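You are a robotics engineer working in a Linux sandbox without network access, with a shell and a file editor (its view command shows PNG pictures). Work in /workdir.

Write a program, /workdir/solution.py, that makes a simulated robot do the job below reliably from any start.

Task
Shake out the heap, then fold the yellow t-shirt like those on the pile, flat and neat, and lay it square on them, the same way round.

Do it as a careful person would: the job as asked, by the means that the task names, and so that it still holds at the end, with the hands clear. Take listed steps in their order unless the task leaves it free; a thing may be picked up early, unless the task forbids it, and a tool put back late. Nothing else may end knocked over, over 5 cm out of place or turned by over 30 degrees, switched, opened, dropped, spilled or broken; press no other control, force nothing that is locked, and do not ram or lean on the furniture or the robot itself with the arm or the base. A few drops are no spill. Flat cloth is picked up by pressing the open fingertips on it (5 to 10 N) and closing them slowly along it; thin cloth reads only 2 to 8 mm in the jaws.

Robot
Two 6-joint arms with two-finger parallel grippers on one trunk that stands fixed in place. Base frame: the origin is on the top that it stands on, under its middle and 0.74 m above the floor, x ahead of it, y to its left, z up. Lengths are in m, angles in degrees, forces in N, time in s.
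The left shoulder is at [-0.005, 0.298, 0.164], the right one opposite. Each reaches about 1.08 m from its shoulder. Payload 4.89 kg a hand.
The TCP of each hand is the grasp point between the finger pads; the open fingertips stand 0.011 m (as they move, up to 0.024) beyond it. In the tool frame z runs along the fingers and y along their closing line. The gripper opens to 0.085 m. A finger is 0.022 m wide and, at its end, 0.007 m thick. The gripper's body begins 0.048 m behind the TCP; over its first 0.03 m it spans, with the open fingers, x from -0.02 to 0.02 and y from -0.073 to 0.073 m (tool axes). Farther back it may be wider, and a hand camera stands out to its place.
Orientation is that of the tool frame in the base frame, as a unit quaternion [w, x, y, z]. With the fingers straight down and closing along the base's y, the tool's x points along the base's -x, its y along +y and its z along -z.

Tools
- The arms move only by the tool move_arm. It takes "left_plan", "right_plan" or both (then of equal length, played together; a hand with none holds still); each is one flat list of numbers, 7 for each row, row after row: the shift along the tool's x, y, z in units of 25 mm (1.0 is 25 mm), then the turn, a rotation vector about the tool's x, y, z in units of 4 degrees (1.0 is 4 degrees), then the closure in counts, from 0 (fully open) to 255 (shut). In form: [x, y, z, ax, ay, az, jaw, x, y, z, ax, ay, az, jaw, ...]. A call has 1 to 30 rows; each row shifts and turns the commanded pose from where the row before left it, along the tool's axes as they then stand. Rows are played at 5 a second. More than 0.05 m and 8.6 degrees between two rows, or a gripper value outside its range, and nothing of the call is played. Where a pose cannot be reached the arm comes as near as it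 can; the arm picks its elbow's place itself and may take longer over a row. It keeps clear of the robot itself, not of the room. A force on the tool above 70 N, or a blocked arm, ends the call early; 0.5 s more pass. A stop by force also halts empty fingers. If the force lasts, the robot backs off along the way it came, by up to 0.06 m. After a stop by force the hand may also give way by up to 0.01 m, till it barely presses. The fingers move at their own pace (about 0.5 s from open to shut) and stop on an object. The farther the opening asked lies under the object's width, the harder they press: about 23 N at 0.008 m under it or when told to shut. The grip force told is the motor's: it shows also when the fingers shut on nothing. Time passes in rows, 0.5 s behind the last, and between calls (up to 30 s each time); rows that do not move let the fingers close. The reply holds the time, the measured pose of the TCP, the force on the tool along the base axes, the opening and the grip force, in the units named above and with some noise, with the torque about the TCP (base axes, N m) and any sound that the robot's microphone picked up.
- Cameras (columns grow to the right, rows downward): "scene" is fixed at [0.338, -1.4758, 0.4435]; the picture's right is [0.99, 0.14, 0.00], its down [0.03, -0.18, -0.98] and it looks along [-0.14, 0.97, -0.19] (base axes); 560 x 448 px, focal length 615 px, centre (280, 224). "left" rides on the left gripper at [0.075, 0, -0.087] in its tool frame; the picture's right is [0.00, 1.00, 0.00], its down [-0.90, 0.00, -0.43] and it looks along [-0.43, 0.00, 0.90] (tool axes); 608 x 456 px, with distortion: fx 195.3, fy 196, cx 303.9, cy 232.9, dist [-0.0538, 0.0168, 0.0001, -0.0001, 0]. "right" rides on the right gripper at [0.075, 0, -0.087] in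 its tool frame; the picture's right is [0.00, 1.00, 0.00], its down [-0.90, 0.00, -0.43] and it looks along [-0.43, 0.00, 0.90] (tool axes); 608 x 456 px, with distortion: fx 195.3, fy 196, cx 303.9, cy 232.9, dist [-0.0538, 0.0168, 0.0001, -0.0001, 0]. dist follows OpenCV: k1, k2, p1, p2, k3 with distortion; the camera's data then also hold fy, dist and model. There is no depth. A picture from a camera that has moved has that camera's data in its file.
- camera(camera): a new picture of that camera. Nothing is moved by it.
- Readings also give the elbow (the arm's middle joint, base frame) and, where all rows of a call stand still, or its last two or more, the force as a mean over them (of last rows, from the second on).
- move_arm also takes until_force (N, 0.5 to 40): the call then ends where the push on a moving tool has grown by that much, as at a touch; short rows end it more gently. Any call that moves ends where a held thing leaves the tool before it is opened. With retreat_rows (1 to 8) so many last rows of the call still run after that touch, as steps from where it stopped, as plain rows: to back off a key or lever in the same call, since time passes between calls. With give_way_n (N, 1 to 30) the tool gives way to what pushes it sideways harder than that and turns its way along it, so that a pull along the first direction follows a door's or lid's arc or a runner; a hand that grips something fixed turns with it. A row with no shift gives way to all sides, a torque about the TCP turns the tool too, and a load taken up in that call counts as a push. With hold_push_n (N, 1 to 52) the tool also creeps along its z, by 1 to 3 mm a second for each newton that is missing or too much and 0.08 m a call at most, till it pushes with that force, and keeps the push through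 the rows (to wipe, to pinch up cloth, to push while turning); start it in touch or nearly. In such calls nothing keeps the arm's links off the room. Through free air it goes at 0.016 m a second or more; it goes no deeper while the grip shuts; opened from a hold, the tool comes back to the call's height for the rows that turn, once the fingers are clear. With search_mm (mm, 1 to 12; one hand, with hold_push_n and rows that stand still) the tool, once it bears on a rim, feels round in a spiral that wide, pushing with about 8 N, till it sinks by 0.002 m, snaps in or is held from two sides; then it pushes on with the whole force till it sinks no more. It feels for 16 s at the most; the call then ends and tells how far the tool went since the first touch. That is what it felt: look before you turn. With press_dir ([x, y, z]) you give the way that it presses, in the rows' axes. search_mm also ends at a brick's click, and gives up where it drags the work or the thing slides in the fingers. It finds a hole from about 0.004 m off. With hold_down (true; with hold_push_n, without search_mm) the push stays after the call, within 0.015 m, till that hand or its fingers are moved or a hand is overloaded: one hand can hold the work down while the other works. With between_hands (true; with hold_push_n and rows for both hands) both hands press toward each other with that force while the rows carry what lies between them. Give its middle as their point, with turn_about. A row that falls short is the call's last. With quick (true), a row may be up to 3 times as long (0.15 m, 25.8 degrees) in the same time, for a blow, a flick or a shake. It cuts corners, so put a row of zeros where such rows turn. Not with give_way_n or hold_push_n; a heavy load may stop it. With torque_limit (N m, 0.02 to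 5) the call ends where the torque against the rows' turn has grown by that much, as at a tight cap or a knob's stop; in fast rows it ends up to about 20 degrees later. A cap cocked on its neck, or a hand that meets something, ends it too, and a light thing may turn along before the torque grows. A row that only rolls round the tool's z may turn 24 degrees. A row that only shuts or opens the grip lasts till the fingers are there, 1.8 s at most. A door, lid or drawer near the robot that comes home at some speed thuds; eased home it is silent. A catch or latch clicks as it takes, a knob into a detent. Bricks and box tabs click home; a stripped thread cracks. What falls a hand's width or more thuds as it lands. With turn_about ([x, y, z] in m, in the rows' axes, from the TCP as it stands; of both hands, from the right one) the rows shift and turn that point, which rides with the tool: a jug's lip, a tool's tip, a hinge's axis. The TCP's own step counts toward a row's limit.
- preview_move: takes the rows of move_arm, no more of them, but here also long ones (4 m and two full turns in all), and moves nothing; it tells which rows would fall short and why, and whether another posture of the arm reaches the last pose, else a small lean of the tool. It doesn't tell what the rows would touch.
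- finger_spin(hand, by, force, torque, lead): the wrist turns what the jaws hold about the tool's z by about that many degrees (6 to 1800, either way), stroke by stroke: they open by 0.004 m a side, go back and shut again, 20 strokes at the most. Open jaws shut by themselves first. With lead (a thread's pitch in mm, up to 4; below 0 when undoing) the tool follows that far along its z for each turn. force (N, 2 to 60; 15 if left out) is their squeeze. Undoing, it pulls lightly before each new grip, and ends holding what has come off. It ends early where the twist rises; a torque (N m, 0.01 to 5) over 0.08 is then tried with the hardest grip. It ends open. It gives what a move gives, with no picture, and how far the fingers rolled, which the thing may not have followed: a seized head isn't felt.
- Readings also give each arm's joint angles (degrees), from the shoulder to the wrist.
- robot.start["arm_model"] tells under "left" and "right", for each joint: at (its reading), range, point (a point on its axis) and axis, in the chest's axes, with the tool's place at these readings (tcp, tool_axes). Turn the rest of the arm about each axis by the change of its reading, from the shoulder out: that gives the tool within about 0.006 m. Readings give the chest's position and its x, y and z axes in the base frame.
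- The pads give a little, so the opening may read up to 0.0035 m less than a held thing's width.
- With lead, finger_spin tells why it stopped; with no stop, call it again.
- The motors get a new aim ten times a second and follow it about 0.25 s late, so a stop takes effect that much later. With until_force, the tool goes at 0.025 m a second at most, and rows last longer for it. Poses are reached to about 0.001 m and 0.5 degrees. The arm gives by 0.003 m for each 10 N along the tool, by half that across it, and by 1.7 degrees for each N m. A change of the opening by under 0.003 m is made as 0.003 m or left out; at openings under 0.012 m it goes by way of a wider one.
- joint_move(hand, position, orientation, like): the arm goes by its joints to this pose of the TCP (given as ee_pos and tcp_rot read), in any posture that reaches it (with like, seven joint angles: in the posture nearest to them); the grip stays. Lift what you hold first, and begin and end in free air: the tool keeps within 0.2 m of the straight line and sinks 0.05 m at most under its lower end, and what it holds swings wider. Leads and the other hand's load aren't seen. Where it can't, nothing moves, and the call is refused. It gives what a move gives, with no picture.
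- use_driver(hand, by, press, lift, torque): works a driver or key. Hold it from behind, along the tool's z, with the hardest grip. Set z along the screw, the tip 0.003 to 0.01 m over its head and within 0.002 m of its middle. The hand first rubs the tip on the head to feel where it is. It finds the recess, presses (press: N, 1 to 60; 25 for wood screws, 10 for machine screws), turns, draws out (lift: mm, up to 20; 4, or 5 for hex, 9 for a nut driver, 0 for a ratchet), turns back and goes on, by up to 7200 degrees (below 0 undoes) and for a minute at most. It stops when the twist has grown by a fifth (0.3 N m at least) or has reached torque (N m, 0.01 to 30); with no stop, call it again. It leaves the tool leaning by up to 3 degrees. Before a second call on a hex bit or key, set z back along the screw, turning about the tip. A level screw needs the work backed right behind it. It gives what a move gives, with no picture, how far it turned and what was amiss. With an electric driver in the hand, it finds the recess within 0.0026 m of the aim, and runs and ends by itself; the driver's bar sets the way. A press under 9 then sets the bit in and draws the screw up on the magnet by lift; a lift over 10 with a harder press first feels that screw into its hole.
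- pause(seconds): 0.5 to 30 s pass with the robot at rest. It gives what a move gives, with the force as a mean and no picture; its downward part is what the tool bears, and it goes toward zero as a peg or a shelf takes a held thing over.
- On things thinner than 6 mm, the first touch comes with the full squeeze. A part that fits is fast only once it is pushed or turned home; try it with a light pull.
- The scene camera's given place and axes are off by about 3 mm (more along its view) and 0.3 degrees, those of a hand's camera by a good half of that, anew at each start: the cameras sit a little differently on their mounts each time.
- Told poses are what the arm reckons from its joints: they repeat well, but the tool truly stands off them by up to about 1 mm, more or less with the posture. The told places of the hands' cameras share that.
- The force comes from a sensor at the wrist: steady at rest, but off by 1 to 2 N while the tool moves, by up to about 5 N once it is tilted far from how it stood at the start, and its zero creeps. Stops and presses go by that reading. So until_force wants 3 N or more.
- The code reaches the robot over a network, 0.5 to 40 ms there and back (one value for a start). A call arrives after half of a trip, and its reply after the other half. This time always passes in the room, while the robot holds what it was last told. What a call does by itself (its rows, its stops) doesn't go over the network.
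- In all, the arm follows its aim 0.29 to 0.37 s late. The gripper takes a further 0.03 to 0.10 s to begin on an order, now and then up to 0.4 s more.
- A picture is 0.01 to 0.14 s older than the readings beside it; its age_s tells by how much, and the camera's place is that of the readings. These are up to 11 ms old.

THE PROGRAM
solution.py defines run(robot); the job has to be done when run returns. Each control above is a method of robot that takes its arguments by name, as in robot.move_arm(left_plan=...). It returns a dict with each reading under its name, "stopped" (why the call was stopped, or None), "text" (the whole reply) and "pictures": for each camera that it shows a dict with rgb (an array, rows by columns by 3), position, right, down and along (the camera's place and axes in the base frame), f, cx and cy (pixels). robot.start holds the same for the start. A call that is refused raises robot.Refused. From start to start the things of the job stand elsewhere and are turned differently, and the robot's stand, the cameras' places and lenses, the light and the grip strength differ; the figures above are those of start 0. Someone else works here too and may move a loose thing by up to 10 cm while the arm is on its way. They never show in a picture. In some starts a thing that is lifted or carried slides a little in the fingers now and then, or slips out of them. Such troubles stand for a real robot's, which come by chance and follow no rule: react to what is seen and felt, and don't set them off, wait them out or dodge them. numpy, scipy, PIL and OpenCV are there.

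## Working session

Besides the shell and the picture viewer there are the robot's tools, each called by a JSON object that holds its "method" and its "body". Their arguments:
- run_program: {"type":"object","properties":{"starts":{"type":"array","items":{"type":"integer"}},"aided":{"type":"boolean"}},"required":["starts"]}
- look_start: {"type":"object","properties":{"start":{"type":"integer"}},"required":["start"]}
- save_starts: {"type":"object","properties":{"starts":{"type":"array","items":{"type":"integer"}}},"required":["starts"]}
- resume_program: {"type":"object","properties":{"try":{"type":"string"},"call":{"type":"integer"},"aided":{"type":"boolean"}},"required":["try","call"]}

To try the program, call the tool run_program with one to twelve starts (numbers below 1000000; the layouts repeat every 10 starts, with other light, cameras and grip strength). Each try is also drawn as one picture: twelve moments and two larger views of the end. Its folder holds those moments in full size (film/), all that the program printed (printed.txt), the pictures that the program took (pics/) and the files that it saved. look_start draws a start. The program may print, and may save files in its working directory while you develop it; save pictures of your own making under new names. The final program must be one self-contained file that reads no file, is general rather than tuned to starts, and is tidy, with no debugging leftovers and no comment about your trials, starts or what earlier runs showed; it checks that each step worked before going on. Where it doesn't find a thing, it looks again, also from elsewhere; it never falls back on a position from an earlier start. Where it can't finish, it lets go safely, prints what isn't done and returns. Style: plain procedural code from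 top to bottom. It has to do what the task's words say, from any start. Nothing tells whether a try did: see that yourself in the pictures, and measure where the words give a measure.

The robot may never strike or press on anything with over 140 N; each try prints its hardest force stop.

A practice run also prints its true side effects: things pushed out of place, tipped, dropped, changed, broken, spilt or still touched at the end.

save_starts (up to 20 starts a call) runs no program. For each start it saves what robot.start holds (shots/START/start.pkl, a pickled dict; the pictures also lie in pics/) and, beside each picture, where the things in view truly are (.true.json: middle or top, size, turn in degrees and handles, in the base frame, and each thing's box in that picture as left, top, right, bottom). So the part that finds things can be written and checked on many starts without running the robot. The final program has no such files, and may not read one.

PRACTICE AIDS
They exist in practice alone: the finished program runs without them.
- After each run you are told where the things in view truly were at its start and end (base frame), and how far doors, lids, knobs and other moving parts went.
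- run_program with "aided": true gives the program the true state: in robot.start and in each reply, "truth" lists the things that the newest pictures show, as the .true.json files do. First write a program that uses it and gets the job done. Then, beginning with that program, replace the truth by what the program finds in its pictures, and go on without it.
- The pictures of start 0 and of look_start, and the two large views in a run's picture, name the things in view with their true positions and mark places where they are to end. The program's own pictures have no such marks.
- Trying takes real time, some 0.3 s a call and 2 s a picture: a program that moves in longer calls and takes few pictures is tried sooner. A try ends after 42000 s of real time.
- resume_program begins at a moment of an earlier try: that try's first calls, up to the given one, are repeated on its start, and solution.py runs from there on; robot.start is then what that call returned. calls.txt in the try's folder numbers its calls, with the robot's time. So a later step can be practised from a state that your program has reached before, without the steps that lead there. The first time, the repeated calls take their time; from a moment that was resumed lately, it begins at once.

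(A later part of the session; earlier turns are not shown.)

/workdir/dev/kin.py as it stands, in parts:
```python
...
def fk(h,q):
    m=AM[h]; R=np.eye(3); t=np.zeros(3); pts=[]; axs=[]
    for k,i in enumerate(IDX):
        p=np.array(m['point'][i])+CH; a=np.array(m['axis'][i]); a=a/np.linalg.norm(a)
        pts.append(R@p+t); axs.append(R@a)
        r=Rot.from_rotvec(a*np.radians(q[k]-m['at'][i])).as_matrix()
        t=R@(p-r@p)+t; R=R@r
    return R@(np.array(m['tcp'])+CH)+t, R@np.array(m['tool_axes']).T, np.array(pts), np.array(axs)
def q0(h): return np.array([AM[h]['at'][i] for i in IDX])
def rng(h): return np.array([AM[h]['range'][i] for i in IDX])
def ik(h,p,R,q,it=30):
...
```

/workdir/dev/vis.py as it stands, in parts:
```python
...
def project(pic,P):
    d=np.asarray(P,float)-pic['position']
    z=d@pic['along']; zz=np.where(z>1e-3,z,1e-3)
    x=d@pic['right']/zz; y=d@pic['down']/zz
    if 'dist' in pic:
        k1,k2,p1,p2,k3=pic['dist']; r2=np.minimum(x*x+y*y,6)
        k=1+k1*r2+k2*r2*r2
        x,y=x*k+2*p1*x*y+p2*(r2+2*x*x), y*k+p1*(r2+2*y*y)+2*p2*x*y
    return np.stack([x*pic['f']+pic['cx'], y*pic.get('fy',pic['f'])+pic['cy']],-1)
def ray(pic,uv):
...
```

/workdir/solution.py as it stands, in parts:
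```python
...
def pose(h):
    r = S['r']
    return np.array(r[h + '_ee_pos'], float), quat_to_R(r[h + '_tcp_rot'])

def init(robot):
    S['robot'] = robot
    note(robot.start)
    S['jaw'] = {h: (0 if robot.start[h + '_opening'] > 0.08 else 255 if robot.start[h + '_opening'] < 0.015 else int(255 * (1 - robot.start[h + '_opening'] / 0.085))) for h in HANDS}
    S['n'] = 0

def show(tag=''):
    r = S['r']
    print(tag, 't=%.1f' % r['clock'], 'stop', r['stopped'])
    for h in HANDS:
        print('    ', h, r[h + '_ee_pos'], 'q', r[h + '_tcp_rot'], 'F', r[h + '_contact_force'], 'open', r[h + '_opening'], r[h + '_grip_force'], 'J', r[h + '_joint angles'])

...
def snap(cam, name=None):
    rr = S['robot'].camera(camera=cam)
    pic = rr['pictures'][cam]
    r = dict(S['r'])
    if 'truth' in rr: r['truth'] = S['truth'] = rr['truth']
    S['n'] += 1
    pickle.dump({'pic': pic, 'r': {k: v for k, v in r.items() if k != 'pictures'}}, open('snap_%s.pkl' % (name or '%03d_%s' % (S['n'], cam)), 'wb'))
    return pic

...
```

View /tmp/a.png

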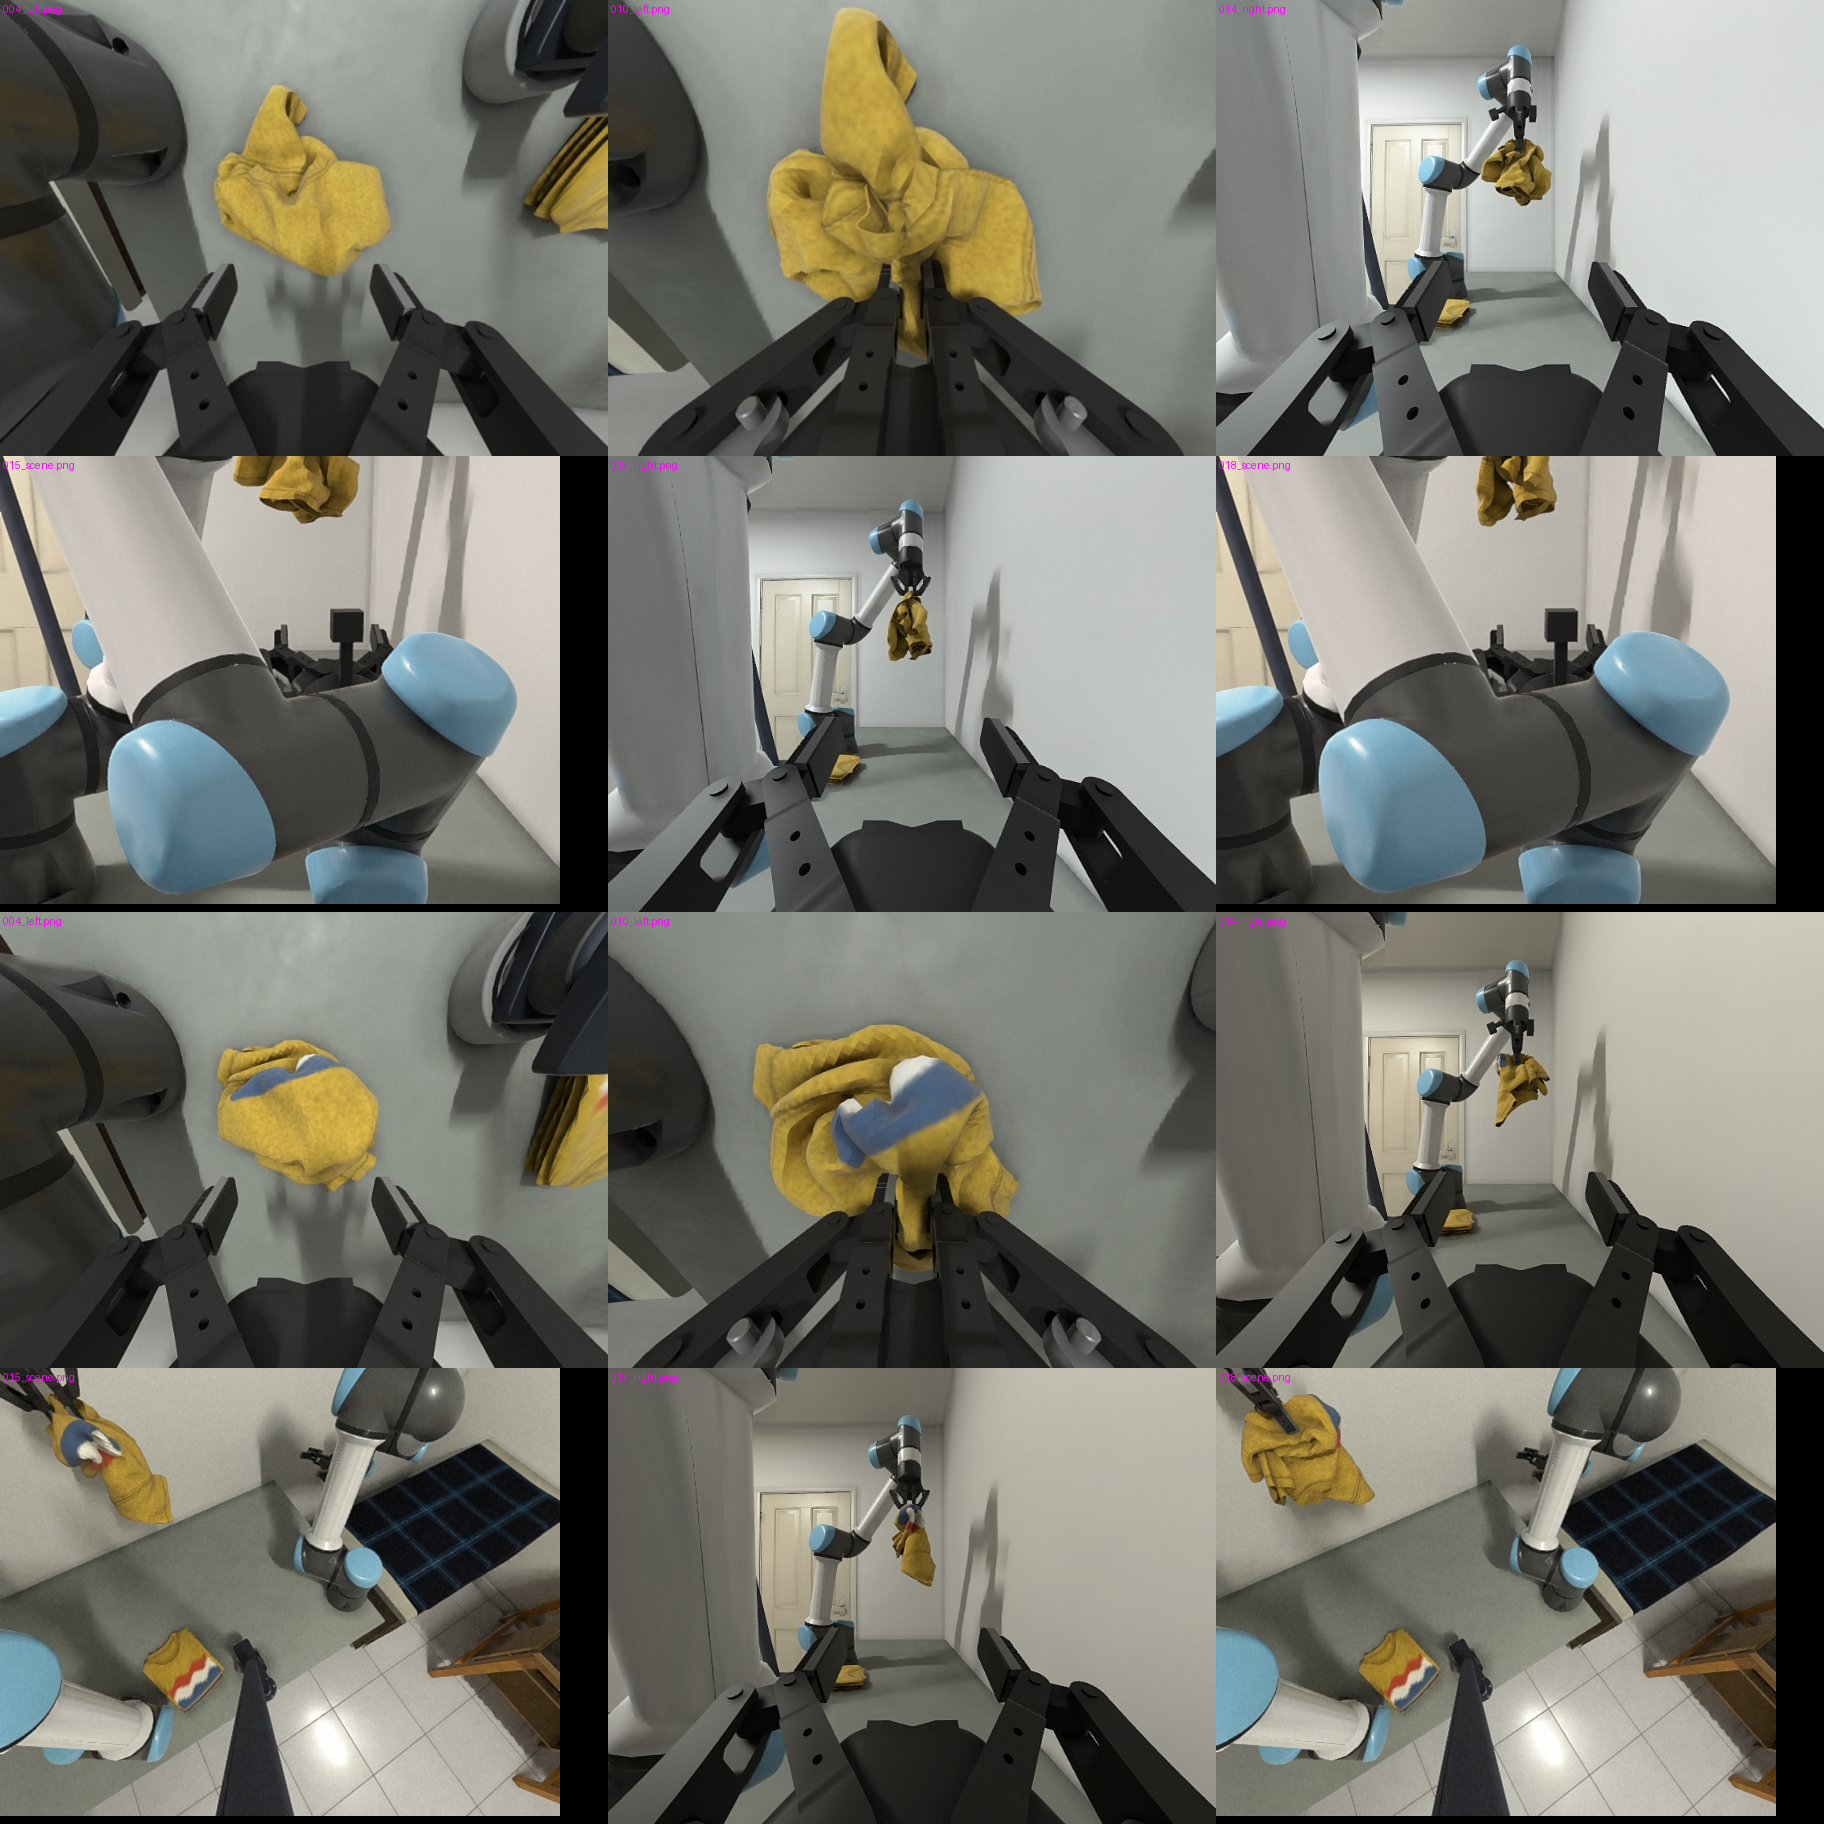

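View /tmp/a.png

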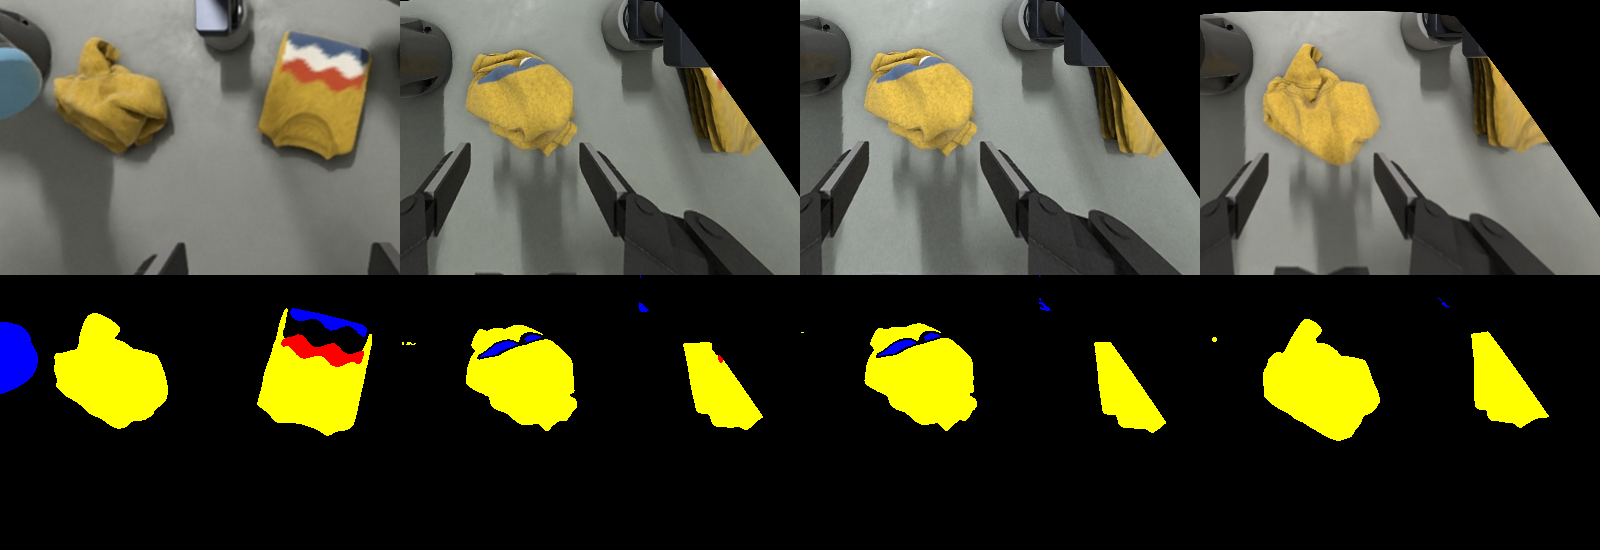

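```bash
cd /workdir && cat > dev/lib1.py <<'EOF'
import time, pickle, os
import numpy as np, cv2
from scipy import ndimage
from scipy.spatial.transform import Rotation as Rot
np.set_printoptions(precision=3, suppress=True, linewidth=200)
HANDS = ('left', 'right')
SIDE = {'left': 1.0, 'right': -1.0}
S = {}
RES = 0.002
X0, X1, Y0, Y1 = -0.1, 0.7, -0.5, 0.7

def down(yaw=0.0, lean=(0.0, 0.0)):
    """Fingers down, turned by yaw, then leaning (degrees) so that they point toward +x, +y."""
    R = Rot.from_euler('z', yaw, degrees=True).as_matrix() @ np.diag([-1.0, 1.0, -1.0])
    return Rot.from_rotvec(np.radians([lean[1], -lean[0], 0.0])).as_matrix() @ R

def note(r):
    S['r'] = r
    for l in r['text'].split('\n'):
        if not l.startswith(('clock', 'left_', 'right_', 'chest', 'head pan')) and 'joints allow' not in l:
            print('   >>', l)
    return r

def pose(h):
    r = S['r']; q = r[h + '_tcp_rot']
    return np.array(r[h + '_ee_pos'], float), Rot.from_quat([q[1], q[2], q[3], q[0]]).as_matrix()

def init(robot):
    S['robot'] = robot
    note(robot.start)
    S['gap'] = {h: (robot.start[h + '_opening'] if robot.start[h + '_grip_force'] < 5 else 0.0) for h in HANDS}
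    S['n'] = 0; S['t0'] = time.time(); S['calls'] = 0

def show(tag=''):
    r = S['r']
    print('%-10s t=%.1f real=%.0f' % (tag, r['clock'], time.time() - S['t0']), *[' | %s %s F %s gap %.4f' % (h[0], r[h + '_ee_pos'], r[h + '_contact_force'], r[h + '_opening']) for h in HANDS], flush=True)

def counts(gap):
    return int(np.clip(round(255 * (1 - gap / 0.085)), 0, 255))

def tip(gap):
    return np.sqrt(0.0568 ** 2 - (gap / 2 - 0.0054) ** 2) - 0.0325

def move(*keys, **kw):
    """Each key: {hand: (position, rotation, gap), 'n': rows, 'step': m a row}; None keeps a value."""
    hands = [h for h in HANDS if any(h in k for k in keys)]
    cur = {h: (*pose(h), S['gap'][h]) for h in hands}
    path = {h: [] for h in hands}
    big = 3 if kw.get('quick') else 1
    for k in keys:
        goal, n = {}, k.get('n', 1)
        for h in hands:
            g = (tuple(k.get(h, ())) + (None,) * 3)[:3]
            goal[h] = [c if v is None else np.array(v, float) for c, v in zip(cur[h], g)]
            n = max(n, np.linalg.norm(goal[h][0] - cur[h][0]) / k.get('step', 0.047 * big), np.degrees(Rot.from_matrix(cur[h][1].T @ goal[h][1]).magnitude()) / (8.2 * big))
        n = int(np.ceil(n - 1e-6))
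        for h in hands:
            (p, R, g), (p2, R2, g2) = cur[h], goal[h]
            rv = Rot.from_matrix(R.T @ R2).as_rotvec()
            path[h] += [(p + (p2 - p) * t, R @ Rot.from_rotvec(rv * t).as_matrix(), g + (g2 - g) * t if k.get('ease') else g2) for t in np.arange(1, n + 1) / n]
            cur[h] = goal[h]
    n = len(path[hands[0]])
    for i in range(0, n, 30):
        args = {}
        for h in hands:
            p, R = pose(h); rows = []
            for p2, R2, g in path[h][i:i + 30]:
                d = R.T @ (p2 - p); rv = np.degrees(Rot.from_matrix(R.T @ R2).as_rotvec())
                d *= min(1, 0.0498 * big / max(np.linalg.norm(d), 1e-9)); rv *= min(1, 8.55 * big / max(np.linalg.norm(rv), 1e-9))
                rows += [*map(float, d / 0.025), *map(float, rv / 4), counts(g)]
                p, R = p + R @ d, R @ Rot.from_rotvec(np.radians(rv)).as_matrix()
                S['gap'][h] = float(g)
            args[h + '_plan'] = rows
        r = note(S['robot'].move_arm(**args, **kw)); S['calls'] += 1
        if r['stopped']:
            print('   STOPPED', r['stopped'])
            return r
    for h in hands:
        e = np.linalg.norm(pose(h)[0] - cur[h][0])
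        if e > 0.01 and 'hold_push_n' not in kw: print('   SHORT', h, round(e, 3), cur[h][0], S['r'][h + '_joint angles'])
    return r

def snap(cam, name=''):
    rr = S['robot'].camera(camera=cam); S['calls'] += 1
    pic = rr['pictures'][cam]
    r = {k: v for k, v in S['r'].items() if k != 'pictures'}
    for t in rr.get('truth') or []:
        if 'own_corners' in t: r['shirt'] = S['truth'] = t
    S['n'] += 1
    pickle.dump({'pic': pic, 'r': r, 'call': S['calls']}, open('snap_%03d_%s_%s.pkl' % (S['n'], name, cam), 'wb'))
    return pic

def project(pic, P):
    d = np.asarray(P, float) - pic['position']
    z = np.maximum(d @ pic['along'], 1e-3)
    x, y = d @ pic['right'] / z, d @ pic['down'] / z
    if 'dist' in pic:
        k1, k2 = pic['dist'][:2]; r2 = np.minimum(x * x + y * y, 6)
        k = 1 + k1 * r2 + k2 * r2 * r2
        x, y = x * k, y * k
    return np.stack([x * pic['f'] + pic['cx'], y * pic.get('fy', pic['f']) + pic['cy']], -1)

GX, GY = np.meshgrid(np.arange(X0, X1, RES), np.arange(Y0, Y1, RES), indexing='ij')

def top_view(pic, z=0.004):
    uv = project(pic, np.stack([GX, GY, np.full_like(GX, z)], -1)).astype(np.float32)
    h, w = pic['rgb'].shape[:2]
    valid = (uv[..., 0] > 1) & (uv[..., 0] < w - 2) & (uv[..., 1] > 1) & (uv[..., 1] < h - 2) & (GY > -0.475) & (GX < 0.69) & (GX > -0.08)
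    return cv2.remap(pic['rgb'], uv[..., 0], uv[..., 1], cv2.INTER_LINEAR), valid

def disk(r):
    n = int(round(r / RES)); return cv2.getStructuringElement(cv2.MORPH_ELLIPSE, (2 * n + 1, 2 * n + 1))

def cloth_mask(rgb, valid):
    f = cv2.GaussianBlur(rgb.astype(np.float32), (0, 0), 0.6) + 4
    grey = valid & (f.max(2) < 1.35 * f.min(2)) & (f.sum(2) > 150)
    f /= np.median(f[grey], 0)
    r, g, b = f[..., 0], f[..., 1], f[..., 2]
    warm = valid & (r > 1.6 * b) & (r > 0.3)
    near = cv2.dilate(warm.astype(np.uint8), disk(0.05)) > 0
    blue = valid & near & (b > 1.3 * r) & (b < 1.9 * r) & (b > 0.45)
    white = valid & near & (r > 1.42) & (b > 1.25)
    m = cv2.morphologyEx((warm | blue | white).astype(np.uint8), cv2.MORPH_CLOSE, disk(0.006))
    return cv2.morphologyEx(ndimage.binary_fill_holes(m).astype(np.uint8), cv2.MORPH_OPEN, disk(0.004)) > 0

def shirt_points(pic):
    m = cloth_mask(*top_view(pic)) & ~((GX < 0.3) & (GY > 0.03) & (GY < 0.33))
    lab, n = ndimage.label(m)
    m = lab == 1 + np.argmax(ndimage.sum(m, lab, range(1, n + 1)))
    return np.c_[GX[m], GY[m]]
EOF
cat > dev/e3.py <<'EOF'
def at(p, z): return [p[0], p[1], z]

def grip_point(P, end, inset=0.022):
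    near = P[np.linalg.norm(P - end, axis=1) < 0.06]
    d = near.mean(0) - end; d /= np.linalg.norm(d)
    return end + d * inset, d

def yaw_for(h, d, prefer):
    a = np.degrees(np.arctan2(d[1], d[0]))
    return prefer + (a - prefer + 90) % 180 - 90

def pinch(goals, V, soft=False):
    w = V['gap']
    move({h: (at(p, 0.12), down(y), w) for h, (p, y) in goals.items()}, {h: (at(p, tip(w) + (0.03 if soft else 0.018)),) for h, (p, y) in goals.items()})
    for h in goals: snap(h, 'hover')
    show('hover')
    if V['force'] or soft:
        if len(goals) == 1:
            move({h: (at(p, tip(w) - 0.004),) for h, (p, y) in goals.items()}, until_force=5)
        else:
            move({h: (at(p, tip(w) + 0.004),) for h, (p, y) in goals.items()})
        show('touch')
        move({**{h: () for h in goals}, 'n': 2}, {**{h: (None, None, 0.0) for h in goals}, 'n': V['rows'], 'ease': True}, hold_push_n=7)
    else:
        move({**{h: (at(p, tip(w) + V['dz']),) for h, (p, y) in goals.items()}, 'n': 2})
        show('touch')
        move(*[{h: (at(p, tip(g) + V['dz']), None, g) for h, (p, y) in goals.items()} for g in np.linspace(w, 0, V['rows'] + 1)[1:]])
    show('shut')
    for h in goals: snap(h, 'shut')
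    return all(S['r'][h + '_opening'] > 0.0008 for h in goals)

def pinch_sure(goals, V, soft=False):
    if pinch(goals, V, soft): return True
    print('PINCH FAILED')
    move({h: (at(p, 0.08), None, 0.07) for h, (p, y) in goals.items()})
    return pinch(goals, dict(gap=0.075, force=True, rows=8), soft)

def shake(hands, V):
    if not V['shake']: return
    d = np.array({1: [0, 0, -0.1], 2: [0, 0, -0.14], 3: [0.1, 0, 0]}[V['shake']])
    P = {h: pose(h)[0] for h in hands}
    a = {h: (P[h] + d,) for h in hands}; b = {h: (P[h],) for h in hands}
    move(a, b, a, b, a, b, quick=True)
    show('shaken')

def truth_line(tag):
    t = S.get('truth')
    if t: print('TRUTH', tag, t['own_corners'], 'neck', t['neck'], 'open', t['lies_open'], 'top', t['top_z'])

def lay_two(V, tag, width, z):
    yc = -0.08
    now = {h: pose(h) for h in HANDS}
    move({h: (at(now[h][0], 0.15),) for h in HANDS}, {h: ([0.36, yc + SIDE[h] * (width / 2 - 0.02), z], down(-90 * SIDE[h], (0, -20 * SIDE[h]))) for h in HANDS})
    show('up')
    move({h: ([0.36, yc + SIDE[h] * (width / 2 + 0.04), z],) for h in HANDS}, until_force=3)
    show('taut')
    for c in ('left', 'right', 'scene'): snap(c, tag + 'hang')
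    truth_line(tag + ' hang')
    half = (pose('left')[0][1] - pose('right')[0][1]) / 2 - 0.006
    print('width', 2 * half + 0.012)
    move({h: ([0.36, yc + SIDE[h] * half, z],) for h in HANDS})
    shake(HANDS, V)
    move({h: ([0.27, yc + SIDE[h] * half, z - 0.03],) for h in HANDS}, {h: ([0.55, yc + SIDE[h] * half, 0.09],) for h in HANDS}, {h: ([0.61, yc + SIDE[h] * half, 0.04],) for h in HANDS})
    show('laid')
    move({**{h: (None, None, 0.04) for h in HANDS}, 'n': 2}, {h: ([0.6, yc + SIDE[h] * (half + 0.03), 0.14],) for h in HANDS})
    show('free')
    move({'left': ([0.5, -0.02, 0.42], down(0), 0.085), 'right': ([0.45, -0.6, 0.35], down(0), 0.085)})
    show('look')
    pic = snap('left', tag + 'flat'); snap('scene', tag + 'flat'); truth_line(tag + ' flat')
    return shirt_points(pic)

def run(robot):
    init(robot)
    k = int(os.getcwd().split('start')[-1]) % 12
    V = dict(gap=[0.04, 0.06, 0.085][k % 3], force=k >= 8, dz=[0.0, -0.002][k // 4 % 2], rows=[3, 6][k % 2], shake=k % 4)
    print(V)
    move({'left': ([0.3, -0.15, 0.25], down(0)), 'right': ([0.2, -0.9, 0.4], down(-60))})
    P = shirt_points(snap('left', 'heap'))
    c = P.mean(0)
    ok = P[(P[:, 0] > 0.12) & (P[:, 1] > -0.26)]
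    end = ok[np.argmax(np.linalg.norm(ok - c, axis=1))]
    p, d = grip_point(P, end)
    if not pinch_sure({'left': (p, yaw_for('left', d, -20))}, V, soft=True): return
    move({'left': (at(p, 0.15),)}, {'left': ([0.45, -0.15, 0.55], down(-90, (0, -45))), 'right': ([0.42, -0.62, 0.3], down(90, (0, 60)))})
    show('up1')
    shake(['left'], V)
    snap('right', 'c1hang'); snap('left', 'c1hang'); snap('scene', 'c1hang'); truth_line('c1 hang')
    move({'left': ([0.45, 0.33, 0.05], down(-90)), 'right': ([0.5, -0.3, 0.38], down(30))})
    show('laid1')
    move({'left': (None, None, 0.05), 'n': 2}, {'left': ([0.45, 0.4, 0.15],), 'right': ([0.5, -0.15, 0.38], down(0))})
    move({'left': ([0.42, 0.62, 0.3], down(-90, (0, -60)), 0.085), 'right': ([0.5, -0.02, 0.38], down(0))})
    show('look1')
    P = shirt_points(snap('right', 'c1flat')); truth_line('c1 flat')
    end = P[np.argmax(np.linalg.norm(P - [0.45, 0.33], axis=1))]
    p, d = grip_point(P, end)
    if not pinch_sure({'right': (p, yaw_for('right', d, 70))}, V): return
    move({'right': (at(p, 0.15),)}, {'right': ([0.45, 0.15, 0.6], down(90, (0, 55)))})
    show('up2')
    shake(['right'], V)
    snap('left', 'c2hang'); snap('right', 'c2hang'); snap('scene', 'c2hang'); truth_line('c2 hang')
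    move({'right': ([0.45, -0.36, 0.05], down(90)), 'left': ([0.5, 0.1, 0.38], down(0))})
    show('laid2')
    P = shirt_points(snap('left', 'c2flat')); truth_line('c2 flat')
    held = pose('right')[0][:2]
    end = P[np.argmax(np.linalg.norm(P - held, axis=1))]
    p, d = grip_point(P, end)
    if not pinch_sure({'left': (p, yaw_for('left', d, -70))}, V): return
    P = lay_two(V, 'c3', np.linalg.norm(p - held), 0.45)
    for tag, idx, width, z in (('c4', (2, 3), 0.44, 0.48), ('c5', (0, 1), 0.28, 0.5)):
        ends = sorted([np.array(S['truth']['own_corners'][i][:2]) for i in idx], key=lambda e: -e[1])
        goals = {}
        for h, e in zip(HANDS, ends):
            p, d = grip_point(P, e)
            p[0] = min(p[0], 0.61)
            goals[h] = (p, yaw_for(h, d, -60 * SIDE[h]))
        print(goals)
        if not pinch_sure(goals, V): return
        P = lay_two(V, tag, width, z)
    robot.pause(seconds=3); show('end')
EOF
cat > dev/mock0.py <<'EOF'
import sys, os, pickle, numpy as np, runpy
sys.path.insert(0,'/workdir/dev')
from kin import *
from vis import ray
class Mock:
    def __init__(s):
        s.q={h:q0(h) for h in ('left','right')}; s.gap={'left':0.085,'right':0.085}; s.t=0; s.start=s.reply(); s.npic=0
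    def reply(s):
        r={'stopped':None,'text':'clock','clock':s.t}
        for h in s.q:
            p,R,_,_=fk(h,s.q[h]); q=Rot.from_matrix(R).as_quat()
            r[h+'_ee_pos']=list(np.round(p,4).tolist()); r[h+'_tcp_rot']=[q[3],*q[:3]]; r[h+'_opening']=max(s.gap[h],0.003); r[h+'_grip_force']=0; r[h+'_contact_force']=[0,0,0]; r[h+'_joint angles']=s.q[h].round().tolist()
        return r
    def pause(s,seconds): return s.reply()
    def move_arm(s,left_plan=None,right_plan=None,**kw):
        plans={h:np.reshape(P,(-1,7)) for h,P in (('left',left_plan),('right',right_plan)) if P is not None}
        cur={h:fk(h,s.q[h])[:2] for h in plans}; n=len(next(iter(plans.values()))); assert n<=30; dmin=9
        for i in range(n):
            for h,P in plans.items():
                row=P[i]; p,R=cur[h]; b=3 if kw.get('quick') else 1
                assert np.linalg.norm(row[:3])<=2*b and np.linalg.norm(row[3:6])*4<=8.6*b
                cur[h]=(p+R@row[:3]*0.025,R@Rot.from_rotvec(np.radians(row[3:6]*4)).as_matrix())
                q,e=ik(h,*cur[h],s.q[h]); r=rng(h)
                if e>0.003 or (q<r[:,0]).any() or (q>r[:,1]).any() or abs(q[4])<12: print('      !!',h,'row',i,'err %.3f'%e,q.round(),cur[h][0].round(2))
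                s.q[h]=q; s.gap[h]=0.085*(1-row[6]/255)
            A=[np.r_[fk(h,s.q[h])[2][2:],[fk(h,s.q[h])[0]]] for h in s.q]
            dmin=min(dmin,np.linalg.norm(A[0][:,None]-A[1][None],axis=2).min())
            for a in A:
                if a[:-1,0].max()>0.63 or a[:-1,2].min()<0.07: print('      !! wall/table',a.round(2).tolist())
        if dmin<0.2: print('      !! arms',dmin)
        s.t+=0.2*n+0.5
        return s.reply()
    def camera(s,camera):
        h=camera if camera!='scene' else 'left'
        p,R,_,_=fk(h,s.q[h])
        pic={'position':p+R@[0.075,0,-0.087],'right':R@[0,1,0],'down':R@[-0.9026,0,-0.4306],'along':R@[-0.4306,0,0.9026],'f':195.3,'cx':304,'cy':233}
        uv=np.stack(np.meshgrid(np.arange(608),np.arange(456)),-1); d=ray(pic,uv); P=pic['position']+d*(-pic['position'][2]/d[...,2:3])
        rgb=np.full((456,608,3),130,np.uint8)
        m=(np.hypot(P[...,0]-0.166,P[...,1]+0.2)<0.1) if s.npic==0 else ((P[...,0]-0.45)**2/0.01+(P[...,1]+0.03)**2/0.06<1)
        rgb[m]=(190,150,50); pic['rgb']=rgb; s.npic+=1
        return {'pictures':{camera:pic},'truth':[{'own_corners':[[0.45,0.2,0],[0.45,-0.25,0],[0.38,0.1,0],[0.5,-0.22,0]],'neck':0,'lies_open':0,'top_z':0}]}
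for k in sys.argv[1:]:
    os.makedirs('/tmp/mock_start'+k,exist_ok=True); os.chdir('/tmp/mock_start'+k)
    runpy.run_path('/workdir/solution.py')['run'](Mock())
EOF
cat dev/lib1.py dev/e3.py > solution.py; python3 dev/mock0.py 1 | cut -c1-170 | grep -vE '^(TRUTH|hover|touch|shut)'; python3 dev/mock0.py 11 | tail -1
```

```text
{'gap': 0.06, 'force': False, 'dz': 0.0, 'rows': 6, 'shake': 1}
up1        t=12.5 real=1  | l [0.45, -0.15, 0.55] F [0, 0, 0] gap 0.0030  | r [0.42, -0.62, 0.3] F [0, 0, 0] gap 0.0850
shaken     t=14.2 real=1  | l [0.45, -0.15, 0.55] F [0, 0, 0] gap 0.0030  | r [0.42, -0.62, 0.3] F [0, 0, 0] gap 0.0850
laid1      t=17.7 real=1  | l [0.45, 0.33, 0.05] F [0, 0, 0] gap 0.0030  | r [0.5, -0.3, 0.38] F [0, 0, 0] gap 0.0850
look1      t=21.5 real=1  | l [0.42, 0.62, 0.3] F [0, 0, 0] gap 0.0850  | r [0.5, -0.02, 0.38] F [0, 0, 0] gap 0.0850
up2        t=31.3 real=2  | l [0.42, 0.62, 0.3] F [0, 0, 0] gap 0.0850  | r [0.45, 0.15, 0.6] F [0, 0, 0] gap 0.0030
shaken     t=33.0 real=2  | l [0.42, 0.62, 0.3] F [0, 0, 0] gap 0.0850  | r [0.45, 0.15, 0.6] F [0, 0, 0] gap 0.0030
laid2      t=36.7 real=2  | l [0.5, 0.1, 0.38] F [0, 0, 0] gap 0.0850  | r [0.45, -0.36, 0.05] F [0, 0, 0] gap 0.0030
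up         t=44.9 real=3  | l [0.36, 0.1761, 0.45] F [0, 0, 0] gap 0.0030  | r [0.36, -0.3361, 0.45] F [0, 0, 0] gap 0.0030
taut       t=45.8 real=3  | l [0.36, 0.236, 0.45] F [0, 0, 0] gap 0.0030  | r [0.36, -0.3961, 0.45] F [0, 0, 0] gap 0.0030
width 0.6321
shaken     t=48.2 real=3  | l [0.36, 0.2301, 0.4499] F [0, 0, 0] gap 0.0030  | r [0.3599, -0.39, 0.4499] F [0, 0, 0] gap 0.0030
laid       t=51.7 real=3  | l [0.61, 0.23, 0.04] F [0, 0, 0] gap 0.0030  | r [0.61, -0.3901, 0.04] F [0, 0, 0] gap 0.0030
free       t=53.2 real=3  | l [0.6, 0.2601, 0.14] F [0, 0, 0] gap 0.0400  | r [0.6, -0.42, 0.14] F [0, 0, 0] gap 0.0400
look       t=56.1 real=3  | l [0.4999, -0.02, 0.4199] F [0, 0, 0] gap 0.0850  | r [0.45, -0.6, 0.35] F [0, 0, 0] gap 0.0850
{'left': (array([0.401, 0.094]), np.float64(-15.45861734492101)), 'right': (array([ 0.481, -0.209]), np.float64(149.06555192266126))}
up         t=66.5 real=4  | l [0.36, 0.12, 0.48] F [0, 0, 0] gap 0.0030  | r [0.36, -0.28, 0.48] F [0, 0, 0] gap 0.0030
taut       t=67.4 real=4  | l [0.36, 0.18, 0.48] F [0, 0, 0] gap 0.0030  | r [0.36, -0.34, 0.48] F [0, 0, 0] gap 0.0030
width 0.52
shaken     t=69.8 real=5  | l [0.36, 0.174, 0.4798] F [0, 0, 0] gap 0.0030  | r [0.3599, -0.334, 0.48] F [0, 0, 0] gap 0.0030
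laid       t=73.3 real=5  | l [0.61, 0.174, 0.04] F [0, 0, 0] gap 0.0030  | r [0.61, -0.334, 0.04] F [0, 0, 0] gap 0.0030
free       t=74.8 real=5  | l [0.6, 0.204, 0.14] F [0, 0, 0] gap 0.0400  | r [0.6, -0.364, 0.14] F [0, 0, 0] gap 0.0400
look       t=77.7 real=5  | l [0.5, -0.02, 0.42] F [0, 0, 0] gap 0.0850  | r [0.45, -0.6, 0.35] F [0, 0, 0] gap 0.0850
{'left': (array([0.45 , 0.178]), np.float64(-90.05456739255955)), 'right': (array([ 0.45 , -0.228]), np.float64(90.31341942599346))}
up         t=86.5 real=6  | l [0.36, 0.04, 0.5] F [0, 0, 0] gap 0.0030  | r [0.36, -0.2, 0.5] F [0, 0, 0] gap 0.0030
taut       t=87.4 real=6  | l [0.36, 0.1, 0.5] F [0, 0, 0] gap 0.0030  | r [0.36, -0.26, 0.5] F [0, 0, 0] gap 0.0030
width 0.36
shaken     t=89.8 real=6  | l [0.36, 0.0939, 0.5] F [0, 0, 0] gap 0.0030  | r [0.3599, -0.2539, 0.5] F [0, 0, 0] gap 0.0030
laid       t=93.5 real=6  | l [0.61, 0.094, 0.04] F [0, 0, 0] gap 0.0030  | r [0.61, -0.254, 0.04] F [0, 0, 0] gap 0.0030
free       t=95.0 real=6  | l [0.6, 0.124, 0.14] F [0, 0, 0] gap 0.0400  | r [0.6, -0.284, 0.14] F [0, 0, 0] gap 0.0400
look       t=97.9 real=7  | l [0.4999, -0.02, 0.42] F [0, 0, 0] gap 0.0850  | r [0.45, -0.6, 0.35] F [0, 0, 0] gap 0.0850
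end        t=97.9 real=7  | l [0.4999, -0.02, 0.42] F [0, 0, 0] gap 0.0850  | r [0.45, -0.6, 0.35] F [0, 0, 0] gap 0.0850
end        t=99.3 real=7  | l [0.5, -0.02, 0.42] F [0, 0, 0] gap 0.0850  | r [0.45, -0.6, 0.35] F [0, 0, 0] gap 0.0850
```

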